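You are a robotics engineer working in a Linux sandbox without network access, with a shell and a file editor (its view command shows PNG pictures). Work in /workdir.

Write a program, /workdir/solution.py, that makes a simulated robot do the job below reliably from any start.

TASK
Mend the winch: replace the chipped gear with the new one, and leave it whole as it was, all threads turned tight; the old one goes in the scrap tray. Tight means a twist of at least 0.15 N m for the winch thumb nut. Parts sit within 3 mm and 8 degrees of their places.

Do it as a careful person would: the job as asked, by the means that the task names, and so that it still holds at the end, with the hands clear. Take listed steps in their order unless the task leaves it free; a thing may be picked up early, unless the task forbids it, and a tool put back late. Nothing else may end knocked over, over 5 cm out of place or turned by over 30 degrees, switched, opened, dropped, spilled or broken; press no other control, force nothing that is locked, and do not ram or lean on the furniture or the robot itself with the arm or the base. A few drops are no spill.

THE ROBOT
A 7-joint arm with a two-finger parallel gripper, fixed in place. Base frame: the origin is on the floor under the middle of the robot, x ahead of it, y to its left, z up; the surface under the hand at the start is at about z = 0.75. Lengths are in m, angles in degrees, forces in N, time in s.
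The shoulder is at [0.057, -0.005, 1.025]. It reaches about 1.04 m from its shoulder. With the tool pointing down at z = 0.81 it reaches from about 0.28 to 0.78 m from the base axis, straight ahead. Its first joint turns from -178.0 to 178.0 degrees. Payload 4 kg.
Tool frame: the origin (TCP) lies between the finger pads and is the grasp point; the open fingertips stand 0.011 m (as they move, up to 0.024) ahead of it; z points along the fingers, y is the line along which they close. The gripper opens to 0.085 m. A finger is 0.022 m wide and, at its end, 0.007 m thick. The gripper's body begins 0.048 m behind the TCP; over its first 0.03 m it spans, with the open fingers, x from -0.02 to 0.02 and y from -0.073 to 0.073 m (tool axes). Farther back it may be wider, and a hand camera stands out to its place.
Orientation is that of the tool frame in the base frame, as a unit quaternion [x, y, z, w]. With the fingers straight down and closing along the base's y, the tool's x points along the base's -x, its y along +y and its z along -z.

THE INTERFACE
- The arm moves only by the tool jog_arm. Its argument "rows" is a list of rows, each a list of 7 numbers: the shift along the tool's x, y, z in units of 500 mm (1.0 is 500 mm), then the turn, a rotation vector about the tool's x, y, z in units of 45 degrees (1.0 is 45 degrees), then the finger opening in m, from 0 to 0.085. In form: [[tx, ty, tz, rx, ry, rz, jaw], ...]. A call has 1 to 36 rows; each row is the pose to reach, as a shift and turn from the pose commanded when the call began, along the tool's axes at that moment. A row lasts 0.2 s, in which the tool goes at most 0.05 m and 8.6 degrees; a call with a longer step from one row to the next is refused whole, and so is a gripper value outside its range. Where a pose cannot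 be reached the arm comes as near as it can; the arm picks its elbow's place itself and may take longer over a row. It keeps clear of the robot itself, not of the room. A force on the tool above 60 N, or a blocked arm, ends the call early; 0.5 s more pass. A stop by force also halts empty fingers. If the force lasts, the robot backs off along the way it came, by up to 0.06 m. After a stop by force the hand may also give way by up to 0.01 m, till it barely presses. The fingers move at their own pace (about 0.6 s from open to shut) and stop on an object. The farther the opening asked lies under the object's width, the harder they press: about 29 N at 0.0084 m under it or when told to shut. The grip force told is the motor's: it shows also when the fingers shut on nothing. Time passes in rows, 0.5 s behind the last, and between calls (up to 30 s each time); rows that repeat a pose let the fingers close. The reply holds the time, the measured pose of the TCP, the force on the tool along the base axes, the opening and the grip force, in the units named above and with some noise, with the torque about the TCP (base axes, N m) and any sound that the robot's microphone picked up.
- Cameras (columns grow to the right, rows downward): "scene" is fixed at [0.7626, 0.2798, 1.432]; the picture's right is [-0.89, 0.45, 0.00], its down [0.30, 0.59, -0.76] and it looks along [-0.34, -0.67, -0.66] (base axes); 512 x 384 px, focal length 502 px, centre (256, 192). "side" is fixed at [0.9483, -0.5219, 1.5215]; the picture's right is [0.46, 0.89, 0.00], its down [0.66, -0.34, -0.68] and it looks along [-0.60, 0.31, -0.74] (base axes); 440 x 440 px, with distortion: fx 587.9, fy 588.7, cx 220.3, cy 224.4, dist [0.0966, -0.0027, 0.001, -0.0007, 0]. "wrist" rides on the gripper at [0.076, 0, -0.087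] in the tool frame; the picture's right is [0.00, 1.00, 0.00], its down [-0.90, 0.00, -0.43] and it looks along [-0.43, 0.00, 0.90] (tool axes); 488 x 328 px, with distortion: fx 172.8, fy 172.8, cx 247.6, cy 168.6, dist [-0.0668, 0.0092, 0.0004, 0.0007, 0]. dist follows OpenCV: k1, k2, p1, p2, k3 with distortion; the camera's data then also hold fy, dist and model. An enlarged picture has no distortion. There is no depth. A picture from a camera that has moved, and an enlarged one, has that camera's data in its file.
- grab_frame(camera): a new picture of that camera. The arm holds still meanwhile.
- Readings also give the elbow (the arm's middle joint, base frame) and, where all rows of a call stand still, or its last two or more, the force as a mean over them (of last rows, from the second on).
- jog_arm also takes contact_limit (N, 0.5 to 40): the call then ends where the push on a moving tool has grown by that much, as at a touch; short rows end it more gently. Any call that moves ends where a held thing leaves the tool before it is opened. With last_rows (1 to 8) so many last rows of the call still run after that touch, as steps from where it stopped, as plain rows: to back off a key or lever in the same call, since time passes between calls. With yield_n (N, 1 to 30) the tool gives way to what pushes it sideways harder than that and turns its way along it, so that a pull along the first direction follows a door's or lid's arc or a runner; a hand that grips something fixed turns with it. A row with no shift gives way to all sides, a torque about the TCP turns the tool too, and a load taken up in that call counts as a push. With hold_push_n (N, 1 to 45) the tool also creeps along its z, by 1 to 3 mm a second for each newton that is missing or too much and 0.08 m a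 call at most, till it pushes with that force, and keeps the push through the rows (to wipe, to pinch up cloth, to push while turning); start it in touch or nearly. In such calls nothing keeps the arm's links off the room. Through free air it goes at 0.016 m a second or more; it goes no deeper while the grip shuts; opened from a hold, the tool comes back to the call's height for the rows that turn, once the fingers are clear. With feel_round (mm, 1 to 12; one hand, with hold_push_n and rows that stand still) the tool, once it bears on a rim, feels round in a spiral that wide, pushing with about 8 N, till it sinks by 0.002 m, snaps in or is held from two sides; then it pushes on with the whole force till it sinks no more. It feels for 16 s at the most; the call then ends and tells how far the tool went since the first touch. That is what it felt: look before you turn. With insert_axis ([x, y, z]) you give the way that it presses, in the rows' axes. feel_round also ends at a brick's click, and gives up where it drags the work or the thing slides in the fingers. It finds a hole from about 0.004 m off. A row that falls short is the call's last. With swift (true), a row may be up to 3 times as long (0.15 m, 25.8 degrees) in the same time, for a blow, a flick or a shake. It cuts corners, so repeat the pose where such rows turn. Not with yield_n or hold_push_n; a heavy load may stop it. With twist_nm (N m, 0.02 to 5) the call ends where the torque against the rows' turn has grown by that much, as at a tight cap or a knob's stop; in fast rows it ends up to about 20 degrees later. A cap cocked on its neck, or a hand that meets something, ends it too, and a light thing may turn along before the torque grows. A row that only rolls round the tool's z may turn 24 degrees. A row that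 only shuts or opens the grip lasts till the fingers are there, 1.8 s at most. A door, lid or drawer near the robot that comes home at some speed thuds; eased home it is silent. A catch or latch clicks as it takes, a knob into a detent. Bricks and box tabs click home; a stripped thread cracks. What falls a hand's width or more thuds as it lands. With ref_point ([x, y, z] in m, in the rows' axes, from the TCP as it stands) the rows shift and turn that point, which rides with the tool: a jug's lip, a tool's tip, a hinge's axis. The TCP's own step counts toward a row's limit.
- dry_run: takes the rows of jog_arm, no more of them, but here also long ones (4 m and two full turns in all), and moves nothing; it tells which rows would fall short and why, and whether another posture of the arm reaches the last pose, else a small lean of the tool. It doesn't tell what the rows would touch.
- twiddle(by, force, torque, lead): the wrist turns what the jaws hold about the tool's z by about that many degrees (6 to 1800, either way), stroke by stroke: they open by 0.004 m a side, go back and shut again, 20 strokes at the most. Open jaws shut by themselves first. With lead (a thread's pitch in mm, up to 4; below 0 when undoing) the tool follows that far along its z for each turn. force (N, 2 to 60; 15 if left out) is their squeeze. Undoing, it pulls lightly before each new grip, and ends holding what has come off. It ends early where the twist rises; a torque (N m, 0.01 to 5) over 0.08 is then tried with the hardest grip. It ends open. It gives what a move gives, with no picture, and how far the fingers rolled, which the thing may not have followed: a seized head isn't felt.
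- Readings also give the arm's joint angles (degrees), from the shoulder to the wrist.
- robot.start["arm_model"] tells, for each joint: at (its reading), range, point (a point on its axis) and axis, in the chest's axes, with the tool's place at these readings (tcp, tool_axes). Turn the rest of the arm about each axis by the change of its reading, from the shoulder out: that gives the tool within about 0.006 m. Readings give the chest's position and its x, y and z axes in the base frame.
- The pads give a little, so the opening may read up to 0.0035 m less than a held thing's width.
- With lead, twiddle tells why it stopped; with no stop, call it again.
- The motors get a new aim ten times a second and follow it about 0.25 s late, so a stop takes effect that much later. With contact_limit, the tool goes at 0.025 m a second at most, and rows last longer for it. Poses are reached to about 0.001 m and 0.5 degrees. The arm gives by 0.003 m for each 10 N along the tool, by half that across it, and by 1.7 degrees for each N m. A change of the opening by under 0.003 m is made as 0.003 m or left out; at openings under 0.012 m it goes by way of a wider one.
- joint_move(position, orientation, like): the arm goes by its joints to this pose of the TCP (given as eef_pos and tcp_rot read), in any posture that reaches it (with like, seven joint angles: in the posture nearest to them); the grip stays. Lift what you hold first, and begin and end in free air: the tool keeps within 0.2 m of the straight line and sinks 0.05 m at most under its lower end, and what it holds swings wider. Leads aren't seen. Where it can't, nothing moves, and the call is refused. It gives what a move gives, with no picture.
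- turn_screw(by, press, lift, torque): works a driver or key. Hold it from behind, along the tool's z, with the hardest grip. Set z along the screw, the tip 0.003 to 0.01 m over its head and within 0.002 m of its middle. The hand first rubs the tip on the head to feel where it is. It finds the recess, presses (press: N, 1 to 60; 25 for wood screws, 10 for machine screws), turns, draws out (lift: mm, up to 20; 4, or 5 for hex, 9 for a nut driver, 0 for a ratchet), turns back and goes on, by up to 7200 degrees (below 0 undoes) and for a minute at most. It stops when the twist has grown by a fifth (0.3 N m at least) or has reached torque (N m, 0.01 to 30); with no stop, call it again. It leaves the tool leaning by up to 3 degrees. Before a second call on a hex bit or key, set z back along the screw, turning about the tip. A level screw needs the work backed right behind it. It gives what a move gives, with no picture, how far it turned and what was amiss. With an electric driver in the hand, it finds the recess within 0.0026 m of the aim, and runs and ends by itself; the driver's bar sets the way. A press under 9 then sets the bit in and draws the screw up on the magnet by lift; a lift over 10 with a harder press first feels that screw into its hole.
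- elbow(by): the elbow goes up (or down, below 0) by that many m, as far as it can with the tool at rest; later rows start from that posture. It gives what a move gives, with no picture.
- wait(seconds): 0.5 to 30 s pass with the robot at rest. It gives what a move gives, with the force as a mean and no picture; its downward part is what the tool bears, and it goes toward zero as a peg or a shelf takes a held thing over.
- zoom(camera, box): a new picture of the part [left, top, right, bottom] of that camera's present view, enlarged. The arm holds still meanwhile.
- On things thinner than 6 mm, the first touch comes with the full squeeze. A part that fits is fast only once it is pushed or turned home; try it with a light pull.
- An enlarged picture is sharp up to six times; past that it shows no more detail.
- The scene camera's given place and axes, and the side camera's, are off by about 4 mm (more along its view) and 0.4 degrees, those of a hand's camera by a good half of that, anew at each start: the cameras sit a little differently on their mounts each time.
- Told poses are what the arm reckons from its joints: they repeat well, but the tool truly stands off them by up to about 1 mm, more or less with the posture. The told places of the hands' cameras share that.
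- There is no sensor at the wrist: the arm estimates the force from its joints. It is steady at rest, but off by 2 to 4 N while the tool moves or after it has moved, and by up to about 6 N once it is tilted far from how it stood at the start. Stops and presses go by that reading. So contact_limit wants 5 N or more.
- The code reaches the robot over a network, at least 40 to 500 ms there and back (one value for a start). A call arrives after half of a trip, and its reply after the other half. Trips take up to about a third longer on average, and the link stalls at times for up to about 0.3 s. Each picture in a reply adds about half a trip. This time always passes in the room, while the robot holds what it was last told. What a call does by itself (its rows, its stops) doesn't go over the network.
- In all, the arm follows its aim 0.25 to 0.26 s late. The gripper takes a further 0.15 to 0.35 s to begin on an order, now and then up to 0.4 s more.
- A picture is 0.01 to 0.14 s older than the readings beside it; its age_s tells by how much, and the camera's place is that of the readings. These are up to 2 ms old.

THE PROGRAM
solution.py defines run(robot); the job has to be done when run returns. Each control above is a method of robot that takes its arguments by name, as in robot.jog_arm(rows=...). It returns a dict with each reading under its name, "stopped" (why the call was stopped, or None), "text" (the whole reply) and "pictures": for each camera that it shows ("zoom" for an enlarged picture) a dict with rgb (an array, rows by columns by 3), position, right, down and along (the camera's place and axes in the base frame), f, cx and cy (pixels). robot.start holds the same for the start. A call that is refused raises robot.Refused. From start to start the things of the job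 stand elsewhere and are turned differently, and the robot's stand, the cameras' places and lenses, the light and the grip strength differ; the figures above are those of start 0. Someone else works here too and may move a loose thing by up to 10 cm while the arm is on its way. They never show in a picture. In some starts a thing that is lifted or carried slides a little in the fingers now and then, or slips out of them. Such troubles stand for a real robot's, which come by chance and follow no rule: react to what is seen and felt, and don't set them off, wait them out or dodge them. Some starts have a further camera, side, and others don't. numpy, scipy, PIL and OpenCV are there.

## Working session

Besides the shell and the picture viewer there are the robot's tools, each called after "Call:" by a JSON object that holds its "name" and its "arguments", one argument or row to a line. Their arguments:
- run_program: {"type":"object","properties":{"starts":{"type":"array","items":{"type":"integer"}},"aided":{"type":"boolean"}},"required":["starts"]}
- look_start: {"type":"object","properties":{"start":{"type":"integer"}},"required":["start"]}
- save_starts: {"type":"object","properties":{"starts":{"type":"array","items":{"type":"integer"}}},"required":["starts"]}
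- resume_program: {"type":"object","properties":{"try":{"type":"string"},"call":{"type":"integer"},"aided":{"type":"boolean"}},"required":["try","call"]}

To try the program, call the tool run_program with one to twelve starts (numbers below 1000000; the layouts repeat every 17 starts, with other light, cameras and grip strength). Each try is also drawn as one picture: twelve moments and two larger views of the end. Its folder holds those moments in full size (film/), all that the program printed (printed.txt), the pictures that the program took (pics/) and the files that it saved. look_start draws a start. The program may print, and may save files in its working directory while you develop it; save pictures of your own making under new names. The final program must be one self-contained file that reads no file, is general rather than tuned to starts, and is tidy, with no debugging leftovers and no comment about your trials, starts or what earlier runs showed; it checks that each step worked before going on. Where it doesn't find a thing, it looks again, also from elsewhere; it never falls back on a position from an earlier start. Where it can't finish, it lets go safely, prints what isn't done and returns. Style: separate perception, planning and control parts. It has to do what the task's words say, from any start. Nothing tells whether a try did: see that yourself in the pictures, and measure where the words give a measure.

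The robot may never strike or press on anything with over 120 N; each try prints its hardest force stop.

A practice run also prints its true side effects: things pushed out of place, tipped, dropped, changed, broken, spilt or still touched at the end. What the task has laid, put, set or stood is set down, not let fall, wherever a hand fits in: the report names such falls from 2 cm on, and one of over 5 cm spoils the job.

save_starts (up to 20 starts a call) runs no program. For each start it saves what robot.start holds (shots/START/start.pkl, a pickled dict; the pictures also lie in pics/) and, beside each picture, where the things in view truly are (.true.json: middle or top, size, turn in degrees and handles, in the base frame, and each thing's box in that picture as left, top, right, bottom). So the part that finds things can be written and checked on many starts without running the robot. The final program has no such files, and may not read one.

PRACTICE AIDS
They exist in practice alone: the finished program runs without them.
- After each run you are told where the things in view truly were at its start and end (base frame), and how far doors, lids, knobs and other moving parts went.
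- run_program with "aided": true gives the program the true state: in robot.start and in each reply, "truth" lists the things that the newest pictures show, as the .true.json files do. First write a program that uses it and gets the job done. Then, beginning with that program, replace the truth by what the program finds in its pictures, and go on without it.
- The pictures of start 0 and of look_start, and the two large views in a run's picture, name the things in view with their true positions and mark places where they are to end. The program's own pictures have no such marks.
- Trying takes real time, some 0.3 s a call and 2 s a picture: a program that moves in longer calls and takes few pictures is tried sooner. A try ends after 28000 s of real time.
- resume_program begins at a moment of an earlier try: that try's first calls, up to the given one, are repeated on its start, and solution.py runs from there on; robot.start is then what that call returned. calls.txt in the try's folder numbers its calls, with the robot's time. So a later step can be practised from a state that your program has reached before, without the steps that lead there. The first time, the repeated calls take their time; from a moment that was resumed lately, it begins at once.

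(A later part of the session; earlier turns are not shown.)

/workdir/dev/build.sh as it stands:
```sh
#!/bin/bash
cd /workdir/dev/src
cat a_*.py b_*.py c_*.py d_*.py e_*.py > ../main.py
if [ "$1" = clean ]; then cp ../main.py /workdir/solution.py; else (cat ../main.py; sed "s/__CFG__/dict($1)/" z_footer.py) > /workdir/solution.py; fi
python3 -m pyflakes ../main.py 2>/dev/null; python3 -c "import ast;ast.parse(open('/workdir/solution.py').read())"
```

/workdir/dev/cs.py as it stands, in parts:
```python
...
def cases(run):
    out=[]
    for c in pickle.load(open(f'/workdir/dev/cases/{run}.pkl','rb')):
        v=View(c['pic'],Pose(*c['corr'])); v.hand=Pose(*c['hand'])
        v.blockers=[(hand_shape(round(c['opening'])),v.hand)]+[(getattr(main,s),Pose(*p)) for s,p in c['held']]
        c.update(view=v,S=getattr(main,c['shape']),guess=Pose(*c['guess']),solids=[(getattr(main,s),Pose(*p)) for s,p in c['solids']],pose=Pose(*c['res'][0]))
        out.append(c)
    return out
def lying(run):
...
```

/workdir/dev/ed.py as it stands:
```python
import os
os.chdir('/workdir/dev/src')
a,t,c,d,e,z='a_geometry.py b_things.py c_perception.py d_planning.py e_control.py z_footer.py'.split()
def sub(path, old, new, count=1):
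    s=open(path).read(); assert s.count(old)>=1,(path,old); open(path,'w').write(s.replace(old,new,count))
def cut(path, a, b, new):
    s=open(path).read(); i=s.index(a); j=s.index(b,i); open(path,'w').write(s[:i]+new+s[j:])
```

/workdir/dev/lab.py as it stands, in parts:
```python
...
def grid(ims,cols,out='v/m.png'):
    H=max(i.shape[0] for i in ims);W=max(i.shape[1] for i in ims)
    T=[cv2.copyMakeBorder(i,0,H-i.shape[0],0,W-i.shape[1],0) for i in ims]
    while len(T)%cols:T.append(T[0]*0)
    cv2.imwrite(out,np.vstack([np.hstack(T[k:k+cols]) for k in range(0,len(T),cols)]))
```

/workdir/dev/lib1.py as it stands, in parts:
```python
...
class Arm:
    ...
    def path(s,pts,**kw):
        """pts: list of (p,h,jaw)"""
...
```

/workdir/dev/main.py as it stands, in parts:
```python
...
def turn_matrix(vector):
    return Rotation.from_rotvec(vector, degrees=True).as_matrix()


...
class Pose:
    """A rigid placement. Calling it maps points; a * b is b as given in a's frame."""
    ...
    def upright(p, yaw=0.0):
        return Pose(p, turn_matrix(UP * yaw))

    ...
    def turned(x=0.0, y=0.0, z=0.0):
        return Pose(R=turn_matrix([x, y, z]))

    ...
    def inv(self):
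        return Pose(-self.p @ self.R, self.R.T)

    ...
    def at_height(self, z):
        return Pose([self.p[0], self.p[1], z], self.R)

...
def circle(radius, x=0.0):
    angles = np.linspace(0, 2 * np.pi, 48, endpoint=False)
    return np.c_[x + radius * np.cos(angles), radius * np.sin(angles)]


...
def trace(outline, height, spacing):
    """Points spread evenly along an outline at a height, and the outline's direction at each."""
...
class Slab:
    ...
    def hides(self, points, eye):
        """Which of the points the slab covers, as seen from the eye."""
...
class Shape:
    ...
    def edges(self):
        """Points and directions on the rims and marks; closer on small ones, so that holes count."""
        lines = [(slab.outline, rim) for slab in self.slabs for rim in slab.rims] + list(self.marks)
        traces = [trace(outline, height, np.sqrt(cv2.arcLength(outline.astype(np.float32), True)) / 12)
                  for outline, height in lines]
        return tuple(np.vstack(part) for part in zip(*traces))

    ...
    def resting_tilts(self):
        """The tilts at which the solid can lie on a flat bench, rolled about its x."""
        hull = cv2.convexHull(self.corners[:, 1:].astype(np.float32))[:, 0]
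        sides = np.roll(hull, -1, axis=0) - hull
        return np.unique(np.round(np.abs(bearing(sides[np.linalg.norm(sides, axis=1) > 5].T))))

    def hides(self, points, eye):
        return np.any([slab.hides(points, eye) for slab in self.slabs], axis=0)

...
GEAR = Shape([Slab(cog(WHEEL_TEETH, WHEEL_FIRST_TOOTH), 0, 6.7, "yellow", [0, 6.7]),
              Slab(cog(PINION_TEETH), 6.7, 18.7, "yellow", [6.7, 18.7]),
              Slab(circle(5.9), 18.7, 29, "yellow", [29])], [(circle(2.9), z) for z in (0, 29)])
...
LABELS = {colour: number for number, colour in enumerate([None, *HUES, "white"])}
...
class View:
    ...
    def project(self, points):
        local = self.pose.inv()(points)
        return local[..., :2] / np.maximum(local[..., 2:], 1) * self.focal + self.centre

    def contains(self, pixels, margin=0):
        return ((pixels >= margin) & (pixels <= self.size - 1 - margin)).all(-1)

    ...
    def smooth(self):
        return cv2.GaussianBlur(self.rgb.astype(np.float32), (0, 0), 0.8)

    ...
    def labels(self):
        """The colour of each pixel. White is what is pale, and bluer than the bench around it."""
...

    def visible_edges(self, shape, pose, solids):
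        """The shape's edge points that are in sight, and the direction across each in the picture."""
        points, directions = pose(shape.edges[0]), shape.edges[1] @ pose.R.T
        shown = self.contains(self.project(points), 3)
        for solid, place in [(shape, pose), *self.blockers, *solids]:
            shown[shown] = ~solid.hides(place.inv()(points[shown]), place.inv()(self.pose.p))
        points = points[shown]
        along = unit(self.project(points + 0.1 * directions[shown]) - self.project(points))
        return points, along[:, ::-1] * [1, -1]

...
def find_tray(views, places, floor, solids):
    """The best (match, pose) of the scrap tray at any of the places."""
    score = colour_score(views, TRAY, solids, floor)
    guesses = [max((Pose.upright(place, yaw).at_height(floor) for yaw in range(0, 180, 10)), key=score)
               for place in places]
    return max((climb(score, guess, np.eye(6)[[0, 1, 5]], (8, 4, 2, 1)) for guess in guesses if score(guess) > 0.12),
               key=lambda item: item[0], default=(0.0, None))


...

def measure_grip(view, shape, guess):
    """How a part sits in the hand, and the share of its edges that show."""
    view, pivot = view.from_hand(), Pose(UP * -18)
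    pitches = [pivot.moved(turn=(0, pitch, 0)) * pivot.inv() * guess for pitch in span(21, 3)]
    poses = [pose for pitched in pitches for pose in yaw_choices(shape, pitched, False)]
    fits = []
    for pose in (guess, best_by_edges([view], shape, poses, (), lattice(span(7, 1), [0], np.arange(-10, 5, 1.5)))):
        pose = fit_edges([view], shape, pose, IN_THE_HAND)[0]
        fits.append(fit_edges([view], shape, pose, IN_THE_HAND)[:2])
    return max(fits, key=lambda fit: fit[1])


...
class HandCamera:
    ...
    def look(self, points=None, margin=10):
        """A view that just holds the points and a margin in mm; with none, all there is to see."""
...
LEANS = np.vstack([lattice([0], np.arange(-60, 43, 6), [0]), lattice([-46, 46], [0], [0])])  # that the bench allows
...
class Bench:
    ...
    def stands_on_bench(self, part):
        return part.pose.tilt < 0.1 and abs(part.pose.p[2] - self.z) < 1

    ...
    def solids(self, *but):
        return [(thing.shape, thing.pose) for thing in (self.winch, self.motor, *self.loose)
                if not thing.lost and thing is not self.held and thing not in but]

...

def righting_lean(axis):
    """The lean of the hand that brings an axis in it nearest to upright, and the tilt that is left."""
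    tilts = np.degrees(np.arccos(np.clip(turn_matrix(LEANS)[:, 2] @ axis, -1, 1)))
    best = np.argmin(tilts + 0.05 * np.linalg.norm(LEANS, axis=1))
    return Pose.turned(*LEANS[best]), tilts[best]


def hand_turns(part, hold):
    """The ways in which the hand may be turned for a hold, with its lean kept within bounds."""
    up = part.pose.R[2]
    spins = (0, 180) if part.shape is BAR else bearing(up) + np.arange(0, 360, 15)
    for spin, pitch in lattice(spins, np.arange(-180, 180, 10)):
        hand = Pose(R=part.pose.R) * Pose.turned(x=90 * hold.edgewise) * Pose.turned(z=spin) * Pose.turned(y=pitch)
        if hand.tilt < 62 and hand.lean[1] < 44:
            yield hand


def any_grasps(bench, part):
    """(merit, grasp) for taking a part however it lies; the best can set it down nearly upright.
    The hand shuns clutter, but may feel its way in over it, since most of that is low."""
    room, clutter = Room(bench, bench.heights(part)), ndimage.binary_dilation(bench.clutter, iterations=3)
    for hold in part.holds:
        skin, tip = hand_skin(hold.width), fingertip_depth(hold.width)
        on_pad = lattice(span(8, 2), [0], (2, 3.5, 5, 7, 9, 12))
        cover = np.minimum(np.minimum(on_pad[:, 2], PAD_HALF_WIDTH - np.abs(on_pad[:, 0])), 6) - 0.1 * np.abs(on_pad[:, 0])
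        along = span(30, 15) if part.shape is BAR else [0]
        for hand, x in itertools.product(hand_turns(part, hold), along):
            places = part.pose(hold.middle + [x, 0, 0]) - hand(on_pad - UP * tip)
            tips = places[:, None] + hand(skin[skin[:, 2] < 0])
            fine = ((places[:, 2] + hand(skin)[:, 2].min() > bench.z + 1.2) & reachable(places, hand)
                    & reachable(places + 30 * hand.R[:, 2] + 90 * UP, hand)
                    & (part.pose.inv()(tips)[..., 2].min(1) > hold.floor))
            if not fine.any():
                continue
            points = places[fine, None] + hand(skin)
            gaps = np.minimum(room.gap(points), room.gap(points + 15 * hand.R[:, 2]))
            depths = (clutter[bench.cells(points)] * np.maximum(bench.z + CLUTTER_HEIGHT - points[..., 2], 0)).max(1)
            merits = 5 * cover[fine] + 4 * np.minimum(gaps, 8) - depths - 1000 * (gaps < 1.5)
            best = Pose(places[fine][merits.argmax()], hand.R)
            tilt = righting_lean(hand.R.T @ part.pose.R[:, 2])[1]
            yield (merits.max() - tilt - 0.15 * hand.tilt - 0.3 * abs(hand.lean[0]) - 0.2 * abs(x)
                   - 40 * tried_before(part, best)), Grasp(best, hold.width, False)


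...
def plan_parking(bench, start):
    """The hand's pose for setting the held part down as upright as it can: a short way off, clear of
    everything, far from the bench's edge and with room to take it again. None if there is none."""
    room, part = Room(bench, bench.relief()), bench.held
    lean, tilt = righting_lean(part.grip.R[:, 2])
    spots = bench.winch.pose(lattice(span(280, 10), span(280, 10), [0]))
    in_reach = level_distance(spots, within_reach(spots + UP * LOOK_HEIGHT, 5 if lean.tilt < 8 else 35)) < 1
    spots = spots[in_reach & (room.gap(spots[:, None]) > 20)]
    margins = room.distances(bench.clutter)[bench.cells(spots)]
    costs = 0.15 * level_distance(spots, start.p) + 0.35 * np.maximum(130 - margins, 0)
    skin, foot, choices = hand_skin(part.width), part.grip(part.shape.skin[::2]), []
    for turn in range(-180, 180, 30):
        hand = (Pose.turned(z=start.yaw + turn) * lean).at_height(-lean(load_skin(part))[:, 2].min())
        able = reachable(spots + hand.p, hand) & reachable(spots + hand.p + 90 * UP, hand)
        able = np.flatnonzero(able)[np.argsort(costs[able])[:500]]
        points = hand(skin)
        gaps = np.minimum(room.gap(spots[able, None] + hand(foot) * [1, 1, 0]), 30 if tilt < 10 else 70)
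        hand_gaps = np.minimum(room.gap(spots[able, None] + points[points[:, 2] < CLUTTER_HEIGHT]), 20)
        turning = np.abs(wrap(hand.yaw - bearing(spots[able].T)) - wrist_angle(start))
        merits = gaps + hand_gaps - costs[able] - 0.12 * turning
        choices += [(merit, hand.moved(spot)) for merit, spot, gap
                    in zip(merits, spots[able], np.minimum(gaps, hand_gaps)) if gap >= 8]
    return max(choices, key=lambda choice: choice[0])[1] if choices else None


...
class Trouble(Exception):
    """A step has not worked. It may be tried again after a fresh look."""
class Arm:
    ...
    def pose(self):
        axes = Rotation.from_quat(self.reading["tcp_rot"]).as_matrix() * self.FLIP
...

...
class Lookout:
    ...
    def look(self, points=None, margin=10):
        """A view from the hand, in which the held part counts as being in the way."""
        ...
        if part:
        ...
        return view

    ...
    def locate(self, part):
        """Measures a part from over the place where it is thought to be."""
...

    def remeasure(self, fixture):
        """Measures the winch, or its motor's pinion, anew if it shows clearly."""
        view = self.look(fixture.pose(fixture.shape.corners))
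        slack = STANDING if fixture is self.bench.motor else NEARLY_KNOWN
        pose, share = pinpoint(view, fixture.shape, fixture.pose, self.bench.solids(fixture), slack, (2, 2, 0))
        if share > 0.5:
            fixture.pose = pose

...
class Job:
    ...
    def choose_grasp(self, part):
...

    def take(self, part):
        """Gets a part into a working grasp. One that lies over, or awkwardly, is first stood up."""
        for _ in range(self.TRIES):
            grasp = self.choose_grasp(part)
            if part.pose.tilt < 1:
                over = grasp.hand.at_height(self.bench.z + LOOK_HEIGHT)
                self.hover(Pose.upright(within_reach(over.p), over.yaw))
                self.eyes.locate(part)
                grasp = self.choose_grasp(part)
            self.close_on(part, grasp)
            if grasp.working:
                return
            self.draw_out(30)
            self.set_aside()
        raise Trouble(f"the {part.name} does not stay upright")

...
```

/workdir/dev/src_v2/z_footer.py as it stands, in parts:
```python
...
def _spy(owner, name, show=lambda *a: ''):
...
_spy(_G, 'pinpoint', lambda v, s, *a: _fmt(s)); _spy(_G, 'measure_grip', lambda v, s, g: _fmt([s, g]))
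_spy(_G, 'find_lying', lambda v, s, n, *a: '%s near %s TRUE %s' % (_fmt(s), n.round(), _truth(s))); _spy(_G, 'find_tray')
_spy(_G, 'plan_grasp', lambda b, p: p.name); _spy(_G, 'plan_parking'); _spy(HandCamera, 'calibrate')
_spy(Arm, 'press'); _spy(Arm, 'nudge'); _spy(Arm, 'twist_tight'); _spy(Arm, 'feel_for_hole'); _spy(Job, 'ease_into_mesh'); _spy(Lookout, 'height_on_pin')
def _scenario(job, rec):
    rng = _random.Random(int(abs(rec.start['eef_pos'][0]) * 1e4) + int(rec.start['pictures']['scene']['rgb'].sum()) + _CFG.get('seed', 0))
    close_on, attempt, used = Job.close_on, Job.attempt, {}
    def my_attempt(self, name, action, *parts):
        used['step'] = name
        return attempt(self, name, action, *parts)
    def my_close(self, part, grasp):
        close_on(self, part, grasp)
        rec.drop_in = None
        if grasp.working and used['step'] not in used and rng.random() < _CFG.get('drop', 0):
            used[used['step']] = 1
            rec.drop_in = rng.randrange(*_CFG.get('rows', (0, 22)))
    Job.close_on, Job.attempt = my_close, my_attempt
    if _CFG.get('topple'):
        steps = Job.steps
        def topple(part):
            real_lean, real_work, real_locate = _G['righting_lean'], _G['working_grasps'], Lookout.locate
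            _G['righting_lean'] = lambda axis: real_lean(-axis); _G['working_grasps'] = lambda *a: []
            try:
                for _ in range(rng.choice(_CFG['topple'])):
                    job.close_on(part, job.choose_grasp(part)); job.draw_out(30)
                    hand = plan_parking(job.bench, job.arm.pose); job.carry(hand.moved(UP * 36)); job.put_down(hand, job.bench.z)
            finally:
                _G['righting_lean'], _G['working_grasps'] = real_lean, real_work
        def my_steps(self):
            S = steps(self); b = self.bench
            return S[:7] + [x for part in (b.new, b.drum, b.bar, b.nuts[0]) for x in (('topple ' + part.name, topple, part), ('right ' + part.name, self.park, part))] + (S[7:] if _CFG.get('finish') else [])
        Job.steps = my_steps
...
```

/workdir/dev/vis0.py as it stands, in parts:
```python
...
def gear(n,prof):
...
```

```bash
cd /workdir && cat > /tmp/y.py <<'E'
import sys; sys.path.insert(0,'/workdir/dev')
from cs import *
ims=[]
for run,i in (('023_start18',15),('023_start18',16)):
    c=lying(run)[i]; print(c['n'])
    ims+=[cv2.resize(v.rgb[80:250,150:340,::-1],None,fx=2,fy=2) for v in c['V']]
grid(ims,4)
E
python3 /tmp/y.py;  grep -v "pinpoint\|press" runs/024_start22/full.txt | sed 's/  */ /g;s/plan_//;s/Grasp//' | cut -c1-190 | tail -22; grep -h "press\|feel_for\|ease\|nudge\|height_on" runs/024_start2*/full.txt | awk '{printf "%s:%s ", $2, $4}' | fold -w 200
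```

```text
434
456
 387/936s grasp bridge bar -> (<[ 333.1 -475. 775.3] yaw -5.2 lean [0. 0.]> 20 True) (0.1s)
 389/939s grasp bridge bar -> (<[ 333.1 -475. 775.3] yaw -5.2 lean [0. 0.]> 20 True) (0.1s)
 398/954s measure_grip BAR <[ -0.2 0. -26.1] yaw 0.0 lean [0. 0.]> -> <[ -1.5 -0.3 -25.8] yaw 0.1 lean [ 0. -0.1]> 1.00 (0.5s)
Done: fit the bridge bar
 403/967s grasp first thumb nut -> (<[ 365.2 -515.4 776.4] yaw -0.0 lean [0. 0.]> 26 True) (0.1s)
 405/970s grasp first thumb nut -> (<[ 364.6 -515.7 776.4] yaw 15.0 lean [0. 0.]> 26 True) (0.1s)
 412/982s measure_grip NUT <[ -0. 0. -27.2] yaw -110.2 lean [0. 0.]> -> <[ -0.4 -0.3 -26.2] yaw -110.9 lean [1.6 1. ]> 0.94 (0.2s)
 445/1115s twist_tight -> True (0.0s)
 448/1118s height_on_pin -> 1.40 (0.1s)
Done: screw the first thumb nut on tight
 448/1118s grasp second thumb nut -> (<[ 252.6 -515.5 776.4] yaw 75.0 lean [0. 0.]> 26 True) (0.1s)
 450/1123s grasp second thumb nut -> (<[ 251.8 -517.1 776.4] yaw 75.0 lean [0. 0.]> 26 True) (0.1s)
Trouble while trying to screw the second thumb nut on tight: the fingers did not close on the second thumb nut
 477/1173s find_lying NUT near [ 209. -490. 762.] TRUE [ 314. -595. 833.] t0 y15.0 [ 209. -490. 757.] t0 y69.0 -> <[ 209.2 -489.2 750.1] yaw 48.1 lean [ 0. -1.]> 0.90 0.93 (3.6s)
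 477/1173s grasp second thumb nut -> (<[ 209.2 -489.2 776.4] yaw -0.0 lean [0. 0.]> 26 True) (0.1s)
 479/1180s grasp second thumb nut -> (<[ 208.6 -489.3 776.4] yaw -0.0 lean [0. 0.]> 26 True) (0.1s)
 486/1192s measure_grip NUT <[ -0.3 0. -27.5] yaw 50.1 lean [0. 0.]> -> <[ -0.7 -0.2 -27.2] yaw 50.4 lean [-1.5 -1.5]> 0.88 (0.2s)
 520/1323s twist_tight -> True (0.0s)
 523/1326s height_on_pin -> 0.20 (0.1s)
Done: screw the second thumb nut on tight
Done: check that the chipped gear is still in the tray
The winch is mended.
press:1.73 nudge:2.90 nudge:3.60 press:0.06 press:0.43 press:2.90 press:0.14 press:0.45 press:0.52 press:3.93 height_on_pin:0.03 press:1.22 height_on_pin:0.21 press:0.52 nudge:4.80 press:0.37 nudge:4.
60 press:0.40 press:0.03 press:0.20 press:-0.11 press:0.26 press:-5.04 press:0.71 press:0.63 height_on_pin:0.58 press:-0.46 height_on_pin:0.43 press:1.65 nudge:4.50 nudge:4.20 press:0.13 press:0.90 pr
ess:34.14 feel_for_hole:None press:33.74 press:36.63 feel_for_hole:None press:0.23 press:0.08 press:-0.14 press:-0.04 press:-0.44 press:-3.43 press:0.56 press:0.43 press:0.95 height_on_pin:1.40 press:
0.01 height_on_pin:0.20 
```

View /workdir/v/m.png

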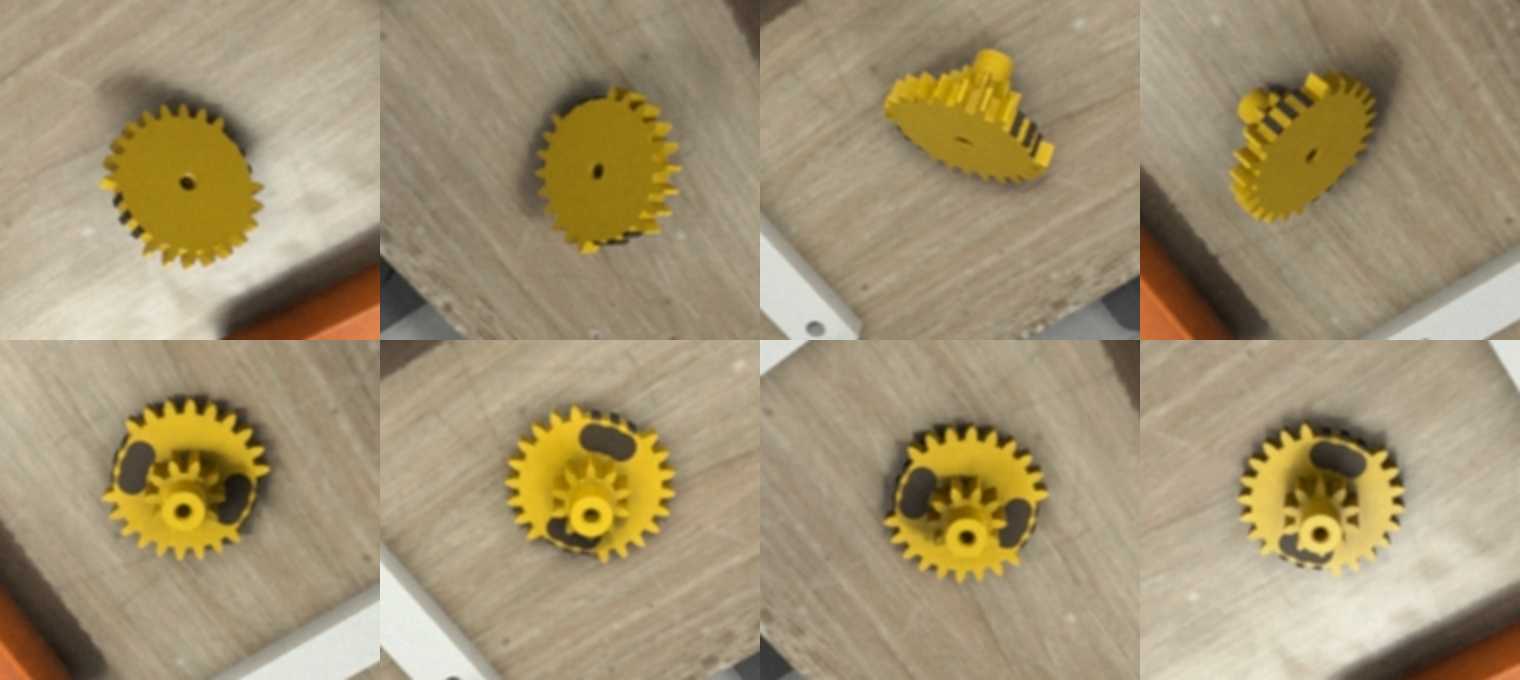

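```bash
cd /workdir && python3 - <<'E'
exec(open('/workdir/dev/ed.py').read())
cut(d,'def righting_lean(','def hand_turns(','''def righting_lean(shape, axis):
    """The lean of the hand that brings a part's axis nearest to upright, and the tilt that is left.
    Where that would only let it fall back over, the lean that lays it on its side."""
    tilts = np.degrees(np.arccos(np.clip(turn_matrix(LEANS)[:, 2] @ axis, -1, 1)))
    wanted = 0 if tilts.min() < 62 else shape.resting_tilts[-2]
    best = np.argmin(np.abs(tilts - wanted) + 0.05 * np.linalg.norm(LEANS, axis=1))
    return Pose.turned(*LEANS[best]), tilts[best]


''')
sub(d,'righting_lean(hand.R.T @ part.pose.R[:, 2])','righting_lean(part.shape, hand.R.T @ part.pose.R[:, 2])')
sub(d,'righting_lean(part.grip.R[:, 2])','righting_lean(part.shape, part.grip.R[:, 2])')
sub(z,"_G['righting_lean'] = lambda axis: real_lean(-axis)","_G['righting_lean'] = _topple_lean")
sub(z,"def _scenario(","def _topple_lean(shape, axis):\n    tilts = np.degrees(np.arccos(np.clip(turn_matrix(LEANS)[:, 2] @ axis, -1, 1)))\n    best = np.argmax(tilts); return Pose.turned(*LEANS[best]), 180 - tilts[best]\ndef _scenario(")
sub(z,"(b.new, b.drum, b.bar, b.nuts[0])","(b.new, b.drum, b.nuts[0], b.nuts[1])")
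sub(c,'''    guesses = [max((Pose.upright(place, yaw).at_height(floor) for yaw in range(0, 180, 10)), key=score)
               for place in places]
''','''    guesses = [max((Pose.upright(place, yaw).at_height(floor) for yaw in range(0, 180, 10)), key=score)
               * Pose.turned(z=quarter) for place in places for quarter in (0, 90)]
''')
sub(c,'def measure_grip(','''def scarred_share(view, pose, solids):
    """The share of an upright gear's face that shows the dark scars of broken teeth."""
    points = pose(trace(circle(17.5), GEAR.slabs[0].high, 0.5)[0])
    columns, rows = np.round(view.project(points[view.shows(points, [(GEAR, pose), *solids])])).astype(int).T
    red = view.smooth[rows, columns, 0]
    return np.mean((view.labels[rows, columns] != LABELS[GEAR.colour]) & (red < 0.65 * np.percentile(red, 75)))


def measure_grip(''')
cut(c,'    def visible_edges(','        points = points[shown]','''    def shows(self, points, solids):
        """Which of the points lie in the picture, hidden by neither the hand nor the solids."""
        shown = self.contains(self.project(points), 3)
        for solid, place in [*solids, *self.blockers]:
            shown[shown] = ~solid.hides(place.inv()(points[shown]), place.inv()(self.pose.p))
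        return shown

    def visible_edges(self, shape, pose, solids):
        """The shape's edge points that are in sight, and the direction across each in the picture."""
        points, directions = pose(shape.edges[0]), shape.edges[1] @ pose.R.T
        shown = self.shows(points, [(shape, pose), *solids])
''')
E
dev/build.sh; cat > /tmp/x.py <<'E'
import sys,os; sys.path.insert(0,'/workdir/dev')
from cs import *
for f in sorted(os.listdir('dev/cases')):
    if f.startswith('L_'):
        for c in lying(f[2:-4]):
            if c['shape']=='GEAR' and c['pose'].tilt<1 and c['res'][2]>0.6:
                print(f,c['T'] and c['T']['name'],[round(float(scarred_share(v,c['pose'],c['solids'])),2) for v in c['V']])
    else:
        o=[]
        for c in cases(f[:-4]):
            if c['shape']=='GEAR' and c['fn']=='pinpoint' and c['res'][1]>0.6:
                T=[t for t in c['truth'] or [] if 'gear' in t['name']]; T=min(T,key=lambda t:np.linalg.norm(np.array(t['centre'])*1000-c['pose'].p),default={'name':'?'})
                o.append('%s %.2f'%(T['name'][:3],scarred_share(c['view'],c['pose'],c['solids'])))
        print(f,o)
E
python3 /tmp/x.py
```

```text
016_start14.pkl ['chi 0.33', 'new 0.00', 'new 0.00', 'new 0.00']
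016_start3.pkl ['chi 0.33', 'new 0.00', 'new 0.00']
019_start0.pkl ['chi 0.32', 'new 0.00', 'new 0.00']
019_start10.pkl ['chi 0.33', 'new 0.00', 'new 0.00']
019_start11.pkl ['chi 0.33', 'new 0.00', 'new 0.00']
019_start2.pkl ['chi 0.33', 'new 0.00', 'new 0.00']
019_start5.pkl ['chi 0.32', 'new 0.00', 'new 0.00']
019_start8.pkl ['chi 0.33', 'new 0.00', 'new 0.00']
019_start9.pkl ['chi 0.33', 'new 0.00', 'new 0.00']
L_022_start13.pkl new gear [0.0, 0.0, 0.0, 0.0]
L_022_start13.pkl new gear [0.0, 0.0, 0.0, 0.0]
L_022_start13.pkl new gear [0.0, 0.0, 0.0, 0.0]
L_022_start15.pkl new gear [0.0, 0.0, 0.0, 0.0]
L_022_start15.pkl new gear [0.0, 0.0, 0.0, 0.0]
L_023_start16.pkl new gear [0.0, 0.0, 0.0, 0.0]
L_023_start16.pkl chipped gear [0.28, 0.22, 0.3, 0.31]
L_023_start18.pkl new gear [0.0, 0.0, 0.0, 0.0]
L_023_start18.pkl chipped gear [0.26, 0.23, 0.26, 0.28]
L_023_start18.pkl new gear [0.0, 0.0, 0.0, 0.0]
```

```bash
cd /workdir && python3 - <<'E'
exec(open('/workdir/dev/ed.py').read())
sub(c,'''    red = view.smooth[rows, columns, 0]
    return np.mean((view.labels[rows, columns] != LABELS[GEAR.colour]) & (red < 0.65 * np.percentile(red, 75)))
''','''    red, foreign = view.smooth[rows, columns, 0], view.labels[rows, columns] != LABELS[GEAR.colour]
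    return np.sum(foreign & (red < 0.6 * red.max(initial=0))) / max(len(red), 1)
''')
sub(e,'''    def remeasure(self''','''    def tell_gears_apart(self, gear):
        """Makes sure, from over it, that a gear on the bench is the one that it is taken for."""
        bench, view = self.bench, self.look(gear.pose(GEAR.corners))
        found = bench.old if scarred_share(view, gear.pose, bench.solids(gear)) > 0.1 else bench.new
        if found is not gear:
            bench.place(found, gear.pose)
            raise Trouble(f"what was taken for the {gear.name} is the {found.name}")

    def remeasure(self''')
sub(e,'''                self.eyes.locate(part)
                grasp = self.choose_grasp(part)
''','''                self.eyes.locate(part)
                if part.shape is GEAR and self.bench.stands_on_bench(part):
                    self.eyes.tell_gears_apart(part)
                grasp = self.choose_grasp(part)
''')
sub(z,"_spy(_G, 'find_tray')","_spy(_G, 'find_tray'); _spy(_G, 'scarred_share')")
E
dev/build.sh "topple=[2,3],finish=0"; python3 /tmp/x.py | tail -12
```

```text
019_start8.pkl ['chi 0.33', 'new 0.00', 'new 0.00']
019_start9.pkl ['chi 0.33', 'new 0.00', 'new 0.00']
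L_022_start13.pkl new gear [0.0, 0.0, 0.0, 0.0]
L_022_start13.pkl new gear [0.0, 0.0, 0.0, 0.0]
L_022_start13.pkl new gear [0.0, 0.0, 0.0, 0.0]
L_022_start15.pkl new gear [0.0, 0.0, 0.0, 0.0]
L_022_start15.pkl new gear [0.0, 0.0, 0.0, 0.0]
L_023_start16.pkl new gear [0.0, 0.0, 0.0, 0.0]
L_023_start16.pkl chipped gear [0.28, 0.22, 0.3, 0.31]
L_023_start18.pkl new gear [0.0, 0.0, 0.0, 0.0]
L_023_start18.pkl chipped gear [0.26, 0.23, 0.26, 0.27]
L_023_start18.pkl new gear [0.0, 0.0, 0.0, 0.0]
```

Call:
{"name": "run_program", "arguments": {
  "starts": [23,24],
  "aided": true
}}

```text
start 23: the program ran to its end; ended at 1536 s after 655 calls; force stops 0; side effects: none; picture: runs/025_start23/film.png
truly, at the start (base frame, m): new gear middle [0.31, -0.354, 0.764], turned 88.0 degrees; drum gear middle [0.268, -0.495, 0.8], turned 180.0 degrees; bridge bar middle [0.292, -0.495, 0.821], turned 180.0 degrees; winch thumb nut middle [0.364, -0.495, 0.833], turned 180.0 degrees; winch thumb nut middle [0.22, -0.495, 0.833], turned 180.0 degrees; chipped gear middle [0.304, -0.495, 0.8], turned 180.0 degrees; scrap tray top [0.096, -0.5, 0.754], turned -111.0 degrees; dynamo crank middle [0.386, -0.607, 0.818], turned to 0.0 degrees (shut 0.0, open 360.0)
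truly, at the end (base frame, m): new gear middle [0.503, -0.475, 0.764], turned -10.0 degrees; drum gear middle [0.101, -0.385, 0.764], turned 161.0 degrees; bridge bar middle [0.242, -0.386, 0.755], turned 150.0 degrees; winch thumb nut middle [0.45, -0.406, 0.757], turned 143.0 degrees; winch thumb nut middle [0.392, -0.405, 0.757], turned -99.0 degrees; chipped gear middle [0.096, -0.498, 0.768], turned 159.0 degrees; scrap tray top [0.096, -0.5, 0.754], turned -111.0 degrees; dynamo crank middle [0.386, -0.607, 0.818], turned to 0.0 degrees (shut 0.0, open 360.0); hand dynamo middle [0.42, -0.61, 0.773], turned 175.0 degrees; plywood board middle [0.67, -0.4, 0.754], turned 166.0 degrees; scrap tray middle [0.096, -0.5, 0.762], turned -111.0 degrees; propeller middle [0.271, -0.739, 0.81], turned -172.0 degrees; cross screwdriver middle [0.68, -0.65, 0.765], turned -105.0 degrees; propeller middle [0.39, -0.808, 0.812], turned 138.0 degrees; battery fan model middle [0.235, -0.785, 0.786], turned -172.0 degrees; lamp head middle [0.514, -0.819, 0.955], turned to -0.0 degrees (shut 0.0, open 60.0)
truly, parts that move: dynamo crank turns from 0 (shut) to 360 (open) degrees: 0 at the start, 0 to 0 on the way, 0 at the end; fan switch turns from -14 (shut) to 14 (open) degrees: -14 at the start, -14 to -14 on the way, -14 at the end; fan second spring slides from 0 (shut) to 9 (open) mm: 8.4 at the start, 8.4 to 8.4 on the way, 8.4 at the end; lamp head turns from 0 (shut) to 60 (open) degrees: -0 at the start, -0 to -0 on the way, -0 at the end; tilting solar panel turns from 0 (shut) to 80 (open) degrees: -0 at the start, -0 to -0 on the way, -0 at the end
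Trouble while trying to right drum gear: the drum gear does not stay upright
The winch is mended.

start 24: the program ran to its end; ended at 1429 s after 628 calls; force stops 0; side effects: none; picture: runs/025_start24/film.png
truly, at the start (base frame, m): new gear middle [0.168, -0.429, 0.764], turned -110.0 degrees; drum gear middle [0.168, -0.545, 0.8], turned -180.0 degrees; bridge bar middle [0.192, -0.545, 0.821], turned -180.0 degrees; winch thumb nut middle [0.264, -0.545, 0.833], turned -180.0 degrees; winch thumb nut middle [0.12, -0.545, 0.833], turned -180.0 degrees; chipped gear middle [0.204, -0.545, 0.8], turned -180.0 degrees; scrap tray top [0.001, -0.53, 0.754], turned -153.0 degrees; dynamo crank middle [0.287, -0.657, 0.818], turned to 0.0 degrees (shut 0.0, open 360.0); hand dynamo middle [0.32, -0.66, 0.773], turned 175.0 degrees; scrap tray middle [0.001, -0.53, 0.762], turned -153.0 degrees
truly, at the end (base frame, m): new gear middle [-0.088, -0.453, 0.764], turned 128.0 degrees; drum gear middle [0.403, -0.544, 0.764], turned -13.0 degrees; bridge bar middle [0.152, -0.634, 0.755], turned 180.0 degrees; winch thumb nut middle [0.302, -0.474, 0.757], turned -104.0 degrees; winch thumb nut middle [0.162, -0.445, 0.757], turned 9.0 degrees; chipped gear middle [0.001, -0.529, 0.768], turned 159.0 degrees; scrap tray top [0.001, -0.53, 0.754], turned -153.0 degrees; scrap tray middle [0.001, -0.53, 0.762], turned -153.0 degrees; dynamo crank middle [0.287, -0.657, 0.818], turned to 0.0 degrees (shut 0.0, open 360.0); hand dynamo middle [0.32, -0.66, 0.773], turned 175.0 degrees; propeller middle [0.171, -0.789, 0.81], turned -172.0 degrees; fan switch middle [0.077, -0.813, 0.776], turned to -14.0 degrees (shut -14.0, open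 14.0); fan second spring middle [0.112, -0.826, 0.768], slid to 0.0084 (shut 0.0, open 0.009); battery fan model middle [0.135, -0.835, 0.786], turned -172.0 degrees; double-a battery middle [0.13, -0.848, 0.768], turned -82.0 degrees; plywood board middle [0.57, -0.45, 0.754], turned 166.0 degrees
truly, parts that move: dynamo crank turns from 0 (shut) to 360 (open) degrees: 0 at the start, 0 to 0 on the way, 0 at the end; fan switch turns from -14 (shut) to 14 (open) degrees: -14 at the start, -14 to -14 on the way, -14 at the end; lamp head turns from 0 (shut) to 60 (open) degrees: -0 at the start, -0 to -0 on the way, -0 at the end; fan second spring slides from 0 (shut) to 9 (open) mm: 8.4 at the start, 8.4 to 8.4 on the way, 8.4 at the end; tilting solar panel turns from 0 (shut) to 80 (open) degrees: -0 at the start, -0 to -0 on the way, -0 at the end
The winch is mended.
```

```bash
cd /workdir && cat > dev/brief.sh <<'E'
#!/bin/bash
grep -v "pinpoint\|press\|scarred\|measure_grip" runs/$1/full.txt | sed 's/  */ /g;s/plan_//;s/Grasp//;s/near \[[^]]*\]//;s/ ([0-9.]*s)//;s/find_lying //;s/lean //' | cut -c1-170
E
chmod +x dev/brief.sh; dev/brief.sh 025_start23 | sed -n '/scrap tray/,$p'; echo; dev/brief.sh 025_start24 | sed -n '/scrap tray/,$p' | grep -v "grasp\|parking"
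```

```text
Done: put the chipped gear in the scrap tray
 164/382s grasp new gear -> (<[ 301.8 -357.8 795.6] yaw -151.6 [ 0. 40.]> 12 False)
 173/401s parking -> <[ 500.9 -475. 775.8] yaw -31.8 [ 0. -60.]>
 187/434s GEAR  TRUE [ 522. -487. 764.] t132 y-100.0 [ 96. -498. 768.] t0 y159.0 -> <[ 531.1 -491. 773.8] yaw -125.2 [127.1 34.5]> 0.92 0.80
 187/434s grasp new gear -> (<[ 526.2 -489.2 785. ] yaw -20.0 [ 0. -11.7]> 51 False)
 197/465s parking -> <[ 510.9 -475. 781.9] yaw -20.4 [ 0. -60.]>
 210/492s GEAR  TRUE -> <[ 522.7 -480.5 778.9] yaw -63.5 [ 49.7 172.7]> 0.90 0.81
Done: topple new gear
 210/492s grasp new gear -> (<[ 521.9 -482.7 788.9] yaw 70.5 [-0.1 -9.8]> 51 False)
 220/526s parking -> <[ 510.9 -475. 778. ] yaw -19.4 [ 0. -60.]>
 234/557s GEAR  TRUE [ 531. -481. 764.] t132 y-175.0 [ 96. -498. 768.] t0 y159.0 -> <[ 519.6 -477.7 773.2] yaw 141.5 [ 40.2 -125.6]> 0.92 0.81
 234/557s grasp new gear -> (<[ 525.4 -476.6 784. ] yaw -11.8 [-11.2 12.7]> 51 False)
 244/589s parking -> <[ 510.9 -475. 780.1] yaw -11.7 [ 0. -60.]>
 257/617s GEAR  TRUE [ 505. -477. 764.] t0 y-11.0 [ 96. -498. 768.] t0 y159.0 -> <[ 504.4 -476.7 750.4] yaw -10.9 [-0.1 -0.1]> 0.92 0.83
 257/617s grasp new gear -> (<[ 504.4 -476.7 793.8] yaw 15.0 [0. 0.]> 12 True)
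 261/634s grasp new gear -> (<[ 504.2 -476.7 793.8] yaw 15.0 [0. 0.]> 12 True)
 267/644s parking -> <[ 500.9 -475. 793.2] yaw 15.1 [0. 0.]>
Done: right new gear
 273/654s grasp drum gear -> (<[ 288.7 -597.5 775.3] yaw -143.1 [ 0. 30.]> 55 False)
 280/674s parking -> <[ 100.9 -375. 780.2] yaw 156.9 [ 0. -60.]>
 295/704s DRUM  TRUE [ 90. -368. 778.] t90 y66.0 -> <[ 76.3 -362.4 777.5] yaw 65.9 [89.7 0.8]> 0.85 0.78
 295/704s grasp drum gear -> (<[ 85.1 -368.4 785.1] yaw 152.4 [-15.7 29.5]> 55 False)
 306/737s parking -> <[ 50.9 -355. 769.5] yaw 152.5 [ 0. -60.]>
 320/764s DRUM  TRUE [ 45. -352. 764.] t180 y31.0 -> <[ 43.9 -351.9 779.3] yaw -156.2 [ 43.2 -174.4]> 0.93 0.86
Done: topple drum gear
 320/764s grasp drum gear -> (<[ 43.9 -351.9 779.4] yaw -112.3 [0.2 0.3]> 55 False)
 327/791s parking -> <[ 10.9 -375. 780.1] yaw -172.4 [ 0. 42.]>
 340/816s DRUM  TRUE [ 38. -370. 764.] t180 y-33.0 -> <[ 37.5 -370.1 779.6] yaw -41.7 [-146.1 -104.7]> 0.93 0.87
 340/816s grasp drum gear -> (<[ 37.5 -370.1 779.6] yaw -111.1 [-0.1 0.2]> 55 False)
 349/845s parking -> <[ 100.9 -375. 780.1] yaw 158.8 [ -0. -42.]>
 363/870s DRUM  TRUE [ 78. -364. 764.] t180 y-122.0 -> <[ 77.4 -364.2 779.4] yaw 152.3 [172.5 -50.2]> 0.93 0.81
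 363/870s grasp drum gear -> (<[ 77.4 -364.2 779.4] yaw -133.9 [-0. 0.3]> 55 False)
 373/900s parking -> <[ 90.9 -375. 780. ] yaw 166.5 [ -0. -42.]>
 386/925s DRUM  TRUE [ 67. -369. 764.] t180 y177.0 -> <[ 65.7 -368.5 779.4] yaw -107.1 [-118.8 -134.8]> 0.93 0.85
 386/925s grasp drum gear -> (<[ 65.7 -368.5 779.5] yaw -148.5 [0. 0.3]> 55 False)
 398/957s parking -> <[ 10.9 -375. 780.1] yaw -178.2 [-0. 42.]>
 411/981s DRUM  TRUE [ 37. -372. 764.] t180 y144.0 -> <[ 36.7 -371.9 779.2] yaw -128.2 [ -18.6 -178.8]> 0.93 0.85
 411/981s grasp drum gear -> (<[ 36.7 -371.9 779.3] yaw -149.2 [-0.1 0.2]> 55 False)
 418/1009s parking -> <[ 100.9 -375. 780. ] yaw 151.3 [ 0. -42.]>
 431/1034s DRUM  TRUE [ 74. -360. 764.] t180 y78.0 -> <[ 73. -359.8 779.6] yaw 139.4 [ 103.4 -147.1]> 0.93 0.84
 431/1034s grasp drum gear -> (<[ 73. -359.8 779.7] yaw -50.5 [ 0.1 -0.1]> 55 False)
 438/1059s parking -> <[ 10.9 -375. 780.1] yaw 9.2 [ 0. -42.]>
 451/1085s DRUM  TRUE [ 21. -374. 769.] t141 y130.0 -> <[ 10.5 -375.2 780.3] yaw 96.6 [140.4 6.8]> 0.94 0.80
Trouble while trying to right drum gear: the drum gear does not stay upright
 467/1120s DRUM  TRUE [ 21. -374. 769.] t141 y130.0 -> <[ 10.5 -375.3 780.4] yaw 97.0 [140.5 6.4]> 0.94 0.80
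 467/1120s grasp drum gear -> (<[ 31.1 -376.5 783. ] yaw -177.5 [-10.8 -51.1]> 55 False)
 474/1145s parking -> <[ 90.9 -375. 784.3] yaw -57.7 [-0. 42.]>
 488/1176s DRUM  TRUE [ 86. -373. 764.] t0 y160.0 -> <[ 85.4 -373.2 749.7] yaw -68.0 [0.2 0.2]> 0.91 0.86
 488/1176s grasp drum gear -> (<[ 85.4 -373.2 791.4] yaw -30.0 [0. 0.]> 24 True)
 491/1192s grasp drum gear -> (<[ 85.5 -373.2 791.4] yaw -30.0 [0. 0.]> 24 True)
 497/1201s parking -> <[ 100.9 -385. 792.5] yaw -30.3 [0. 0.]>
Done: right drum gear
 503/1210s grasp first thumb nut -> (<[ 382.6 -414.9 777.6] yaw 46.3 [ 0. 30.]> 26 False)
 512/1227s parking -> <[ 410.9 -385. 771.3] yaw -13.6 [ 0. -60.]>
 526/1258s NUT  TRUE [ 449. -394. 757.] t0 y2.0 [ 190. -417. 757.] t0 y69.0 -> <[ 447.8 -394.2 749.8] yaw -89.6 [ 0.5 -0.8]> 0.88 0.88
 526/1258s grasp first thumb nut -> (<[ 440.5 -396.2 776.6] yaw -164.6 [-0. 40.]> 26 False)
 533/1276s parking -> <[ 410.9 -395. 771.3] yaw -14.5 [ -0. -60.]>
 547/1309s NUT  TRUE [ 450. -406. 757.] t0 y143.0 [ 190. -417. 757.] t0 y69.0 -> <[ 449. -405.7 750.1] yaw -167.9 [ 0.9 -0. ]> 0.88 0.83
Done: topple first thumb nut
Done: right first thumb nut
 547/1309s grasp second thumb nut -> (<[ 195.3 -413.5 776.6] yaw 30.3 [ 0. 40.]> 26 False)
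 557/1334s parking -> <[ 280.9 -355. 771.4] yaw 30.5 [ -0. -60.]>
 571/1362s NUT  TRUE [ 450. -406. 757.] t0 y143.0 [ 305. -350. 763.] t90 y117.0 -> <[ 310.4 -346.8 763.1] yaw -62.0 [89.8 -1. ]> 0.70 0.69
 571/1362s grasp second thumb nut -> (<[ 304.3 -355.5 781.7] yaw 28.6 [15.1 9.9]> 26 False)
 581/1386s parking -> <[ 290.9 -355. 771.4] yaw 28.7 [ 0. -60.]>
 594/1412s NUT  TRUE [ 450. -406. 757.] t0 y143.0 [ 301. -351. 757.] t180 y-175.0 -> <[ 300.2 -350.2 764.8] yaw 49.5 [178.2 -18.7]> 0.59 0.64
 594/1412s grasp second thumb nut -> (<[ 300.1 -350.1 774.8] yaw -61.5 [ 0.2 -0.8]> 26 False)
 602/1432s parking -> <[ 370.9 -405. 773.4] yaw -61.6 [0. 0.]>
 616/1457s NUT  TRUE [ 450. -406. 757.] t0 y143.0 [ 372. -405. 757.] t180 y-174.0 -> <[ 371.1 -405.1 764.7] yaw -31.4 [104.1 145.9]> 0.61 0.60
Done: topple second thumb nut
 616/1457s grasp second thumb nut -> (<[ 372.3 -407.9 777.4] yaw -66.8 [-0. 29.2]> 26 False)
 626/1480s parking -> <[ 390.9 -385. 771.3] yaw -7.0 [ 0. -60.]>
 640/1508s NUT  TRUE [ 450. -406. 757.] t0 y143.0 [ 392. -382. 757.] t0 y-100.0 -> <[ 391.3 -382.6 749.9] yaw -104.9 [ 1.3 -0.4]> 0.85 0.87
 640/1508s grasp second thumb nut -> (<[ 391.3 -382.6 776.3] yaw 15.0 [0. 0.]> 26 True)
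 642/1515s grasp second thumb nut -> (<[ 390.8 -382.4 776.3] yaw 15.0 [0. 0.]> 26 True)
 649/1526s parking -> <[ 390.9 -405. 776.8] yaw 14.7 [0. 0.]>
Done: right second thumb nut
The winch is mended.

Done: put the chipped gear in the scrap tray
 187/418s GEAR  TRUE [ 170. -435. 764.] t132 y-90.0 [ 1. -529. 768.] t0 y159.0 -> <[ 180.5 -436.7 773.5] yaw -53.5 [ 80.9 -104.5]> 0.93 0.77
 211/476s GEAR  TRUE -> <[ 163.6 -446. 778.6] yaw 92.4 [ 12.6 179.4]> 0.90 0.87
 231/526s GEAR  TRUE -> <[ 163.3 -445.1 779.1] yaw 142.8 [174.4 -43.9]> 0.92 0.83
Done: topple new gear
 253/585s GEAR  TRUE [-107. -436. 764.] t132 y-101.0 [ 1. -529. 768.] t0 y159.0 -> <[ -95.8 -433.7 773.1] yaw -125.4 [93.1 93.3]> 0.93 0.78
 276/648s GEAR  TRUE [ -71. -421. 764.] t0 y129.0 [ 1. -529. 768.] t0 y159.0 -> <[ -70.2 -420.6 750.1] yaw 128.6 [-0.2 0. ]> 0.93 0.84
Done: right new gear
 317/733s DRUM  TRUE [ 333. -437. 764.] t180 y24.0 -> <[ 332.9 -436.3 779.1] yaw -85.5 [ 72.1 -164.8]> 0.92 0.83
 325/754s DRUM  TRUE [ 333. -437. 764.] t180 y24.0 -> <[ 333. -436.1 778.7] yaw -31.3 [-153.9 -93.1]> 0.92 0.82
 346/805s DRUM  TRUE [ 343. -415. 764.] t180 y24.0 -> <[ 343.7 -414. 778.9] yaw -167.1 [176.1 -36.5]> 0.92 0.79
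Done: topple drum gear
 367/860s DRUM  TRUE [ 407. -548. 764.] t180 y81.0 -> <[ 406.8 -547.7 778.9] yaw -113.3 [-93.9 153.5]> 0.92 0.82
 386/912s DRUM  TRUE [ 392. -538. 769.] t141 y138.0 -> <[ 383.8 -533.4 779.9] yaw 68.8 [140.6 -3.9]> 0.93 0.76
 407/970s DRUM  TRUE [ 408. -552. 764.] t0 y-13.0 -> <[ 408.9 -551.5 749.5] yaw 90.7 [-0.4 0.1]> 0.91 0.80
Done: right drum gear
 445/1049s NUT  TRUE [ 326. -422. 763.] t90 y89.0 [ 103. -465. 757.] t0 y58.0 -> <[ 334.1 -421.6 763. ] yaw -91.5 [90.6 0.8]> 0.85 0.65
 467/1097s NUT  TRUE [ 336. -424. 757.] t180 y112.0 [ 103. -465. 757.] t0 y58.0 -> <[ 336.7 -423.5 764. ] yaw 119.1 [153.3 -92.9]> 0.71 0.62
Done: topple first thumb nut
 489/1146s NUT  TRUE [ 354. -427. 763.] t90 y-93.0 [ 103. -465. 757.] t0 y58.0 -> <[ 347.1 -425.8 762.6] yaw 88.5 [90. -1.5]> 0.84 0.68
 513/1195s NUT  TRUE [ 337. -426. 757.] t0 y-103.0 [ 103. -465. 757.] t0 y58.0 -> <[ 337.5 -425.6 749.8] yaw 50.5 [-0.8 0.1]> 0.95 0.83
Done: right first thumb nut
 550/1268s NUT  TRUE [ 302. -474. 757.] t0 y-104.0 [ 116. -434. 763.] t90 y88.0 -> <[ 123.8 -433.7 762.4] yaw -92.2 [89.7 -0.3]> 0.85 0.76
 576/1321s NUT  TRUE [ 302. -474. 757.] t0 y-104.0 [ 146. -435. 757.] t180 y150.0 -> <[ 146.1 -433.9 764.4] yaw -135.0 [ -20.9 -177.8]> 0.70 0.67
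Done: topple second thumb nut
 601/1374s NUT  TRUE [ 302. -474. 757.] t0 y-104.0 [ 154. -429. 763.] t90 y82.0 -> <[ 147. -427.3 762.6] yaw 83.1 [88.9 -1.5]> 0.83 0.67
Done: right second thumb nut
The winch is mended.
```

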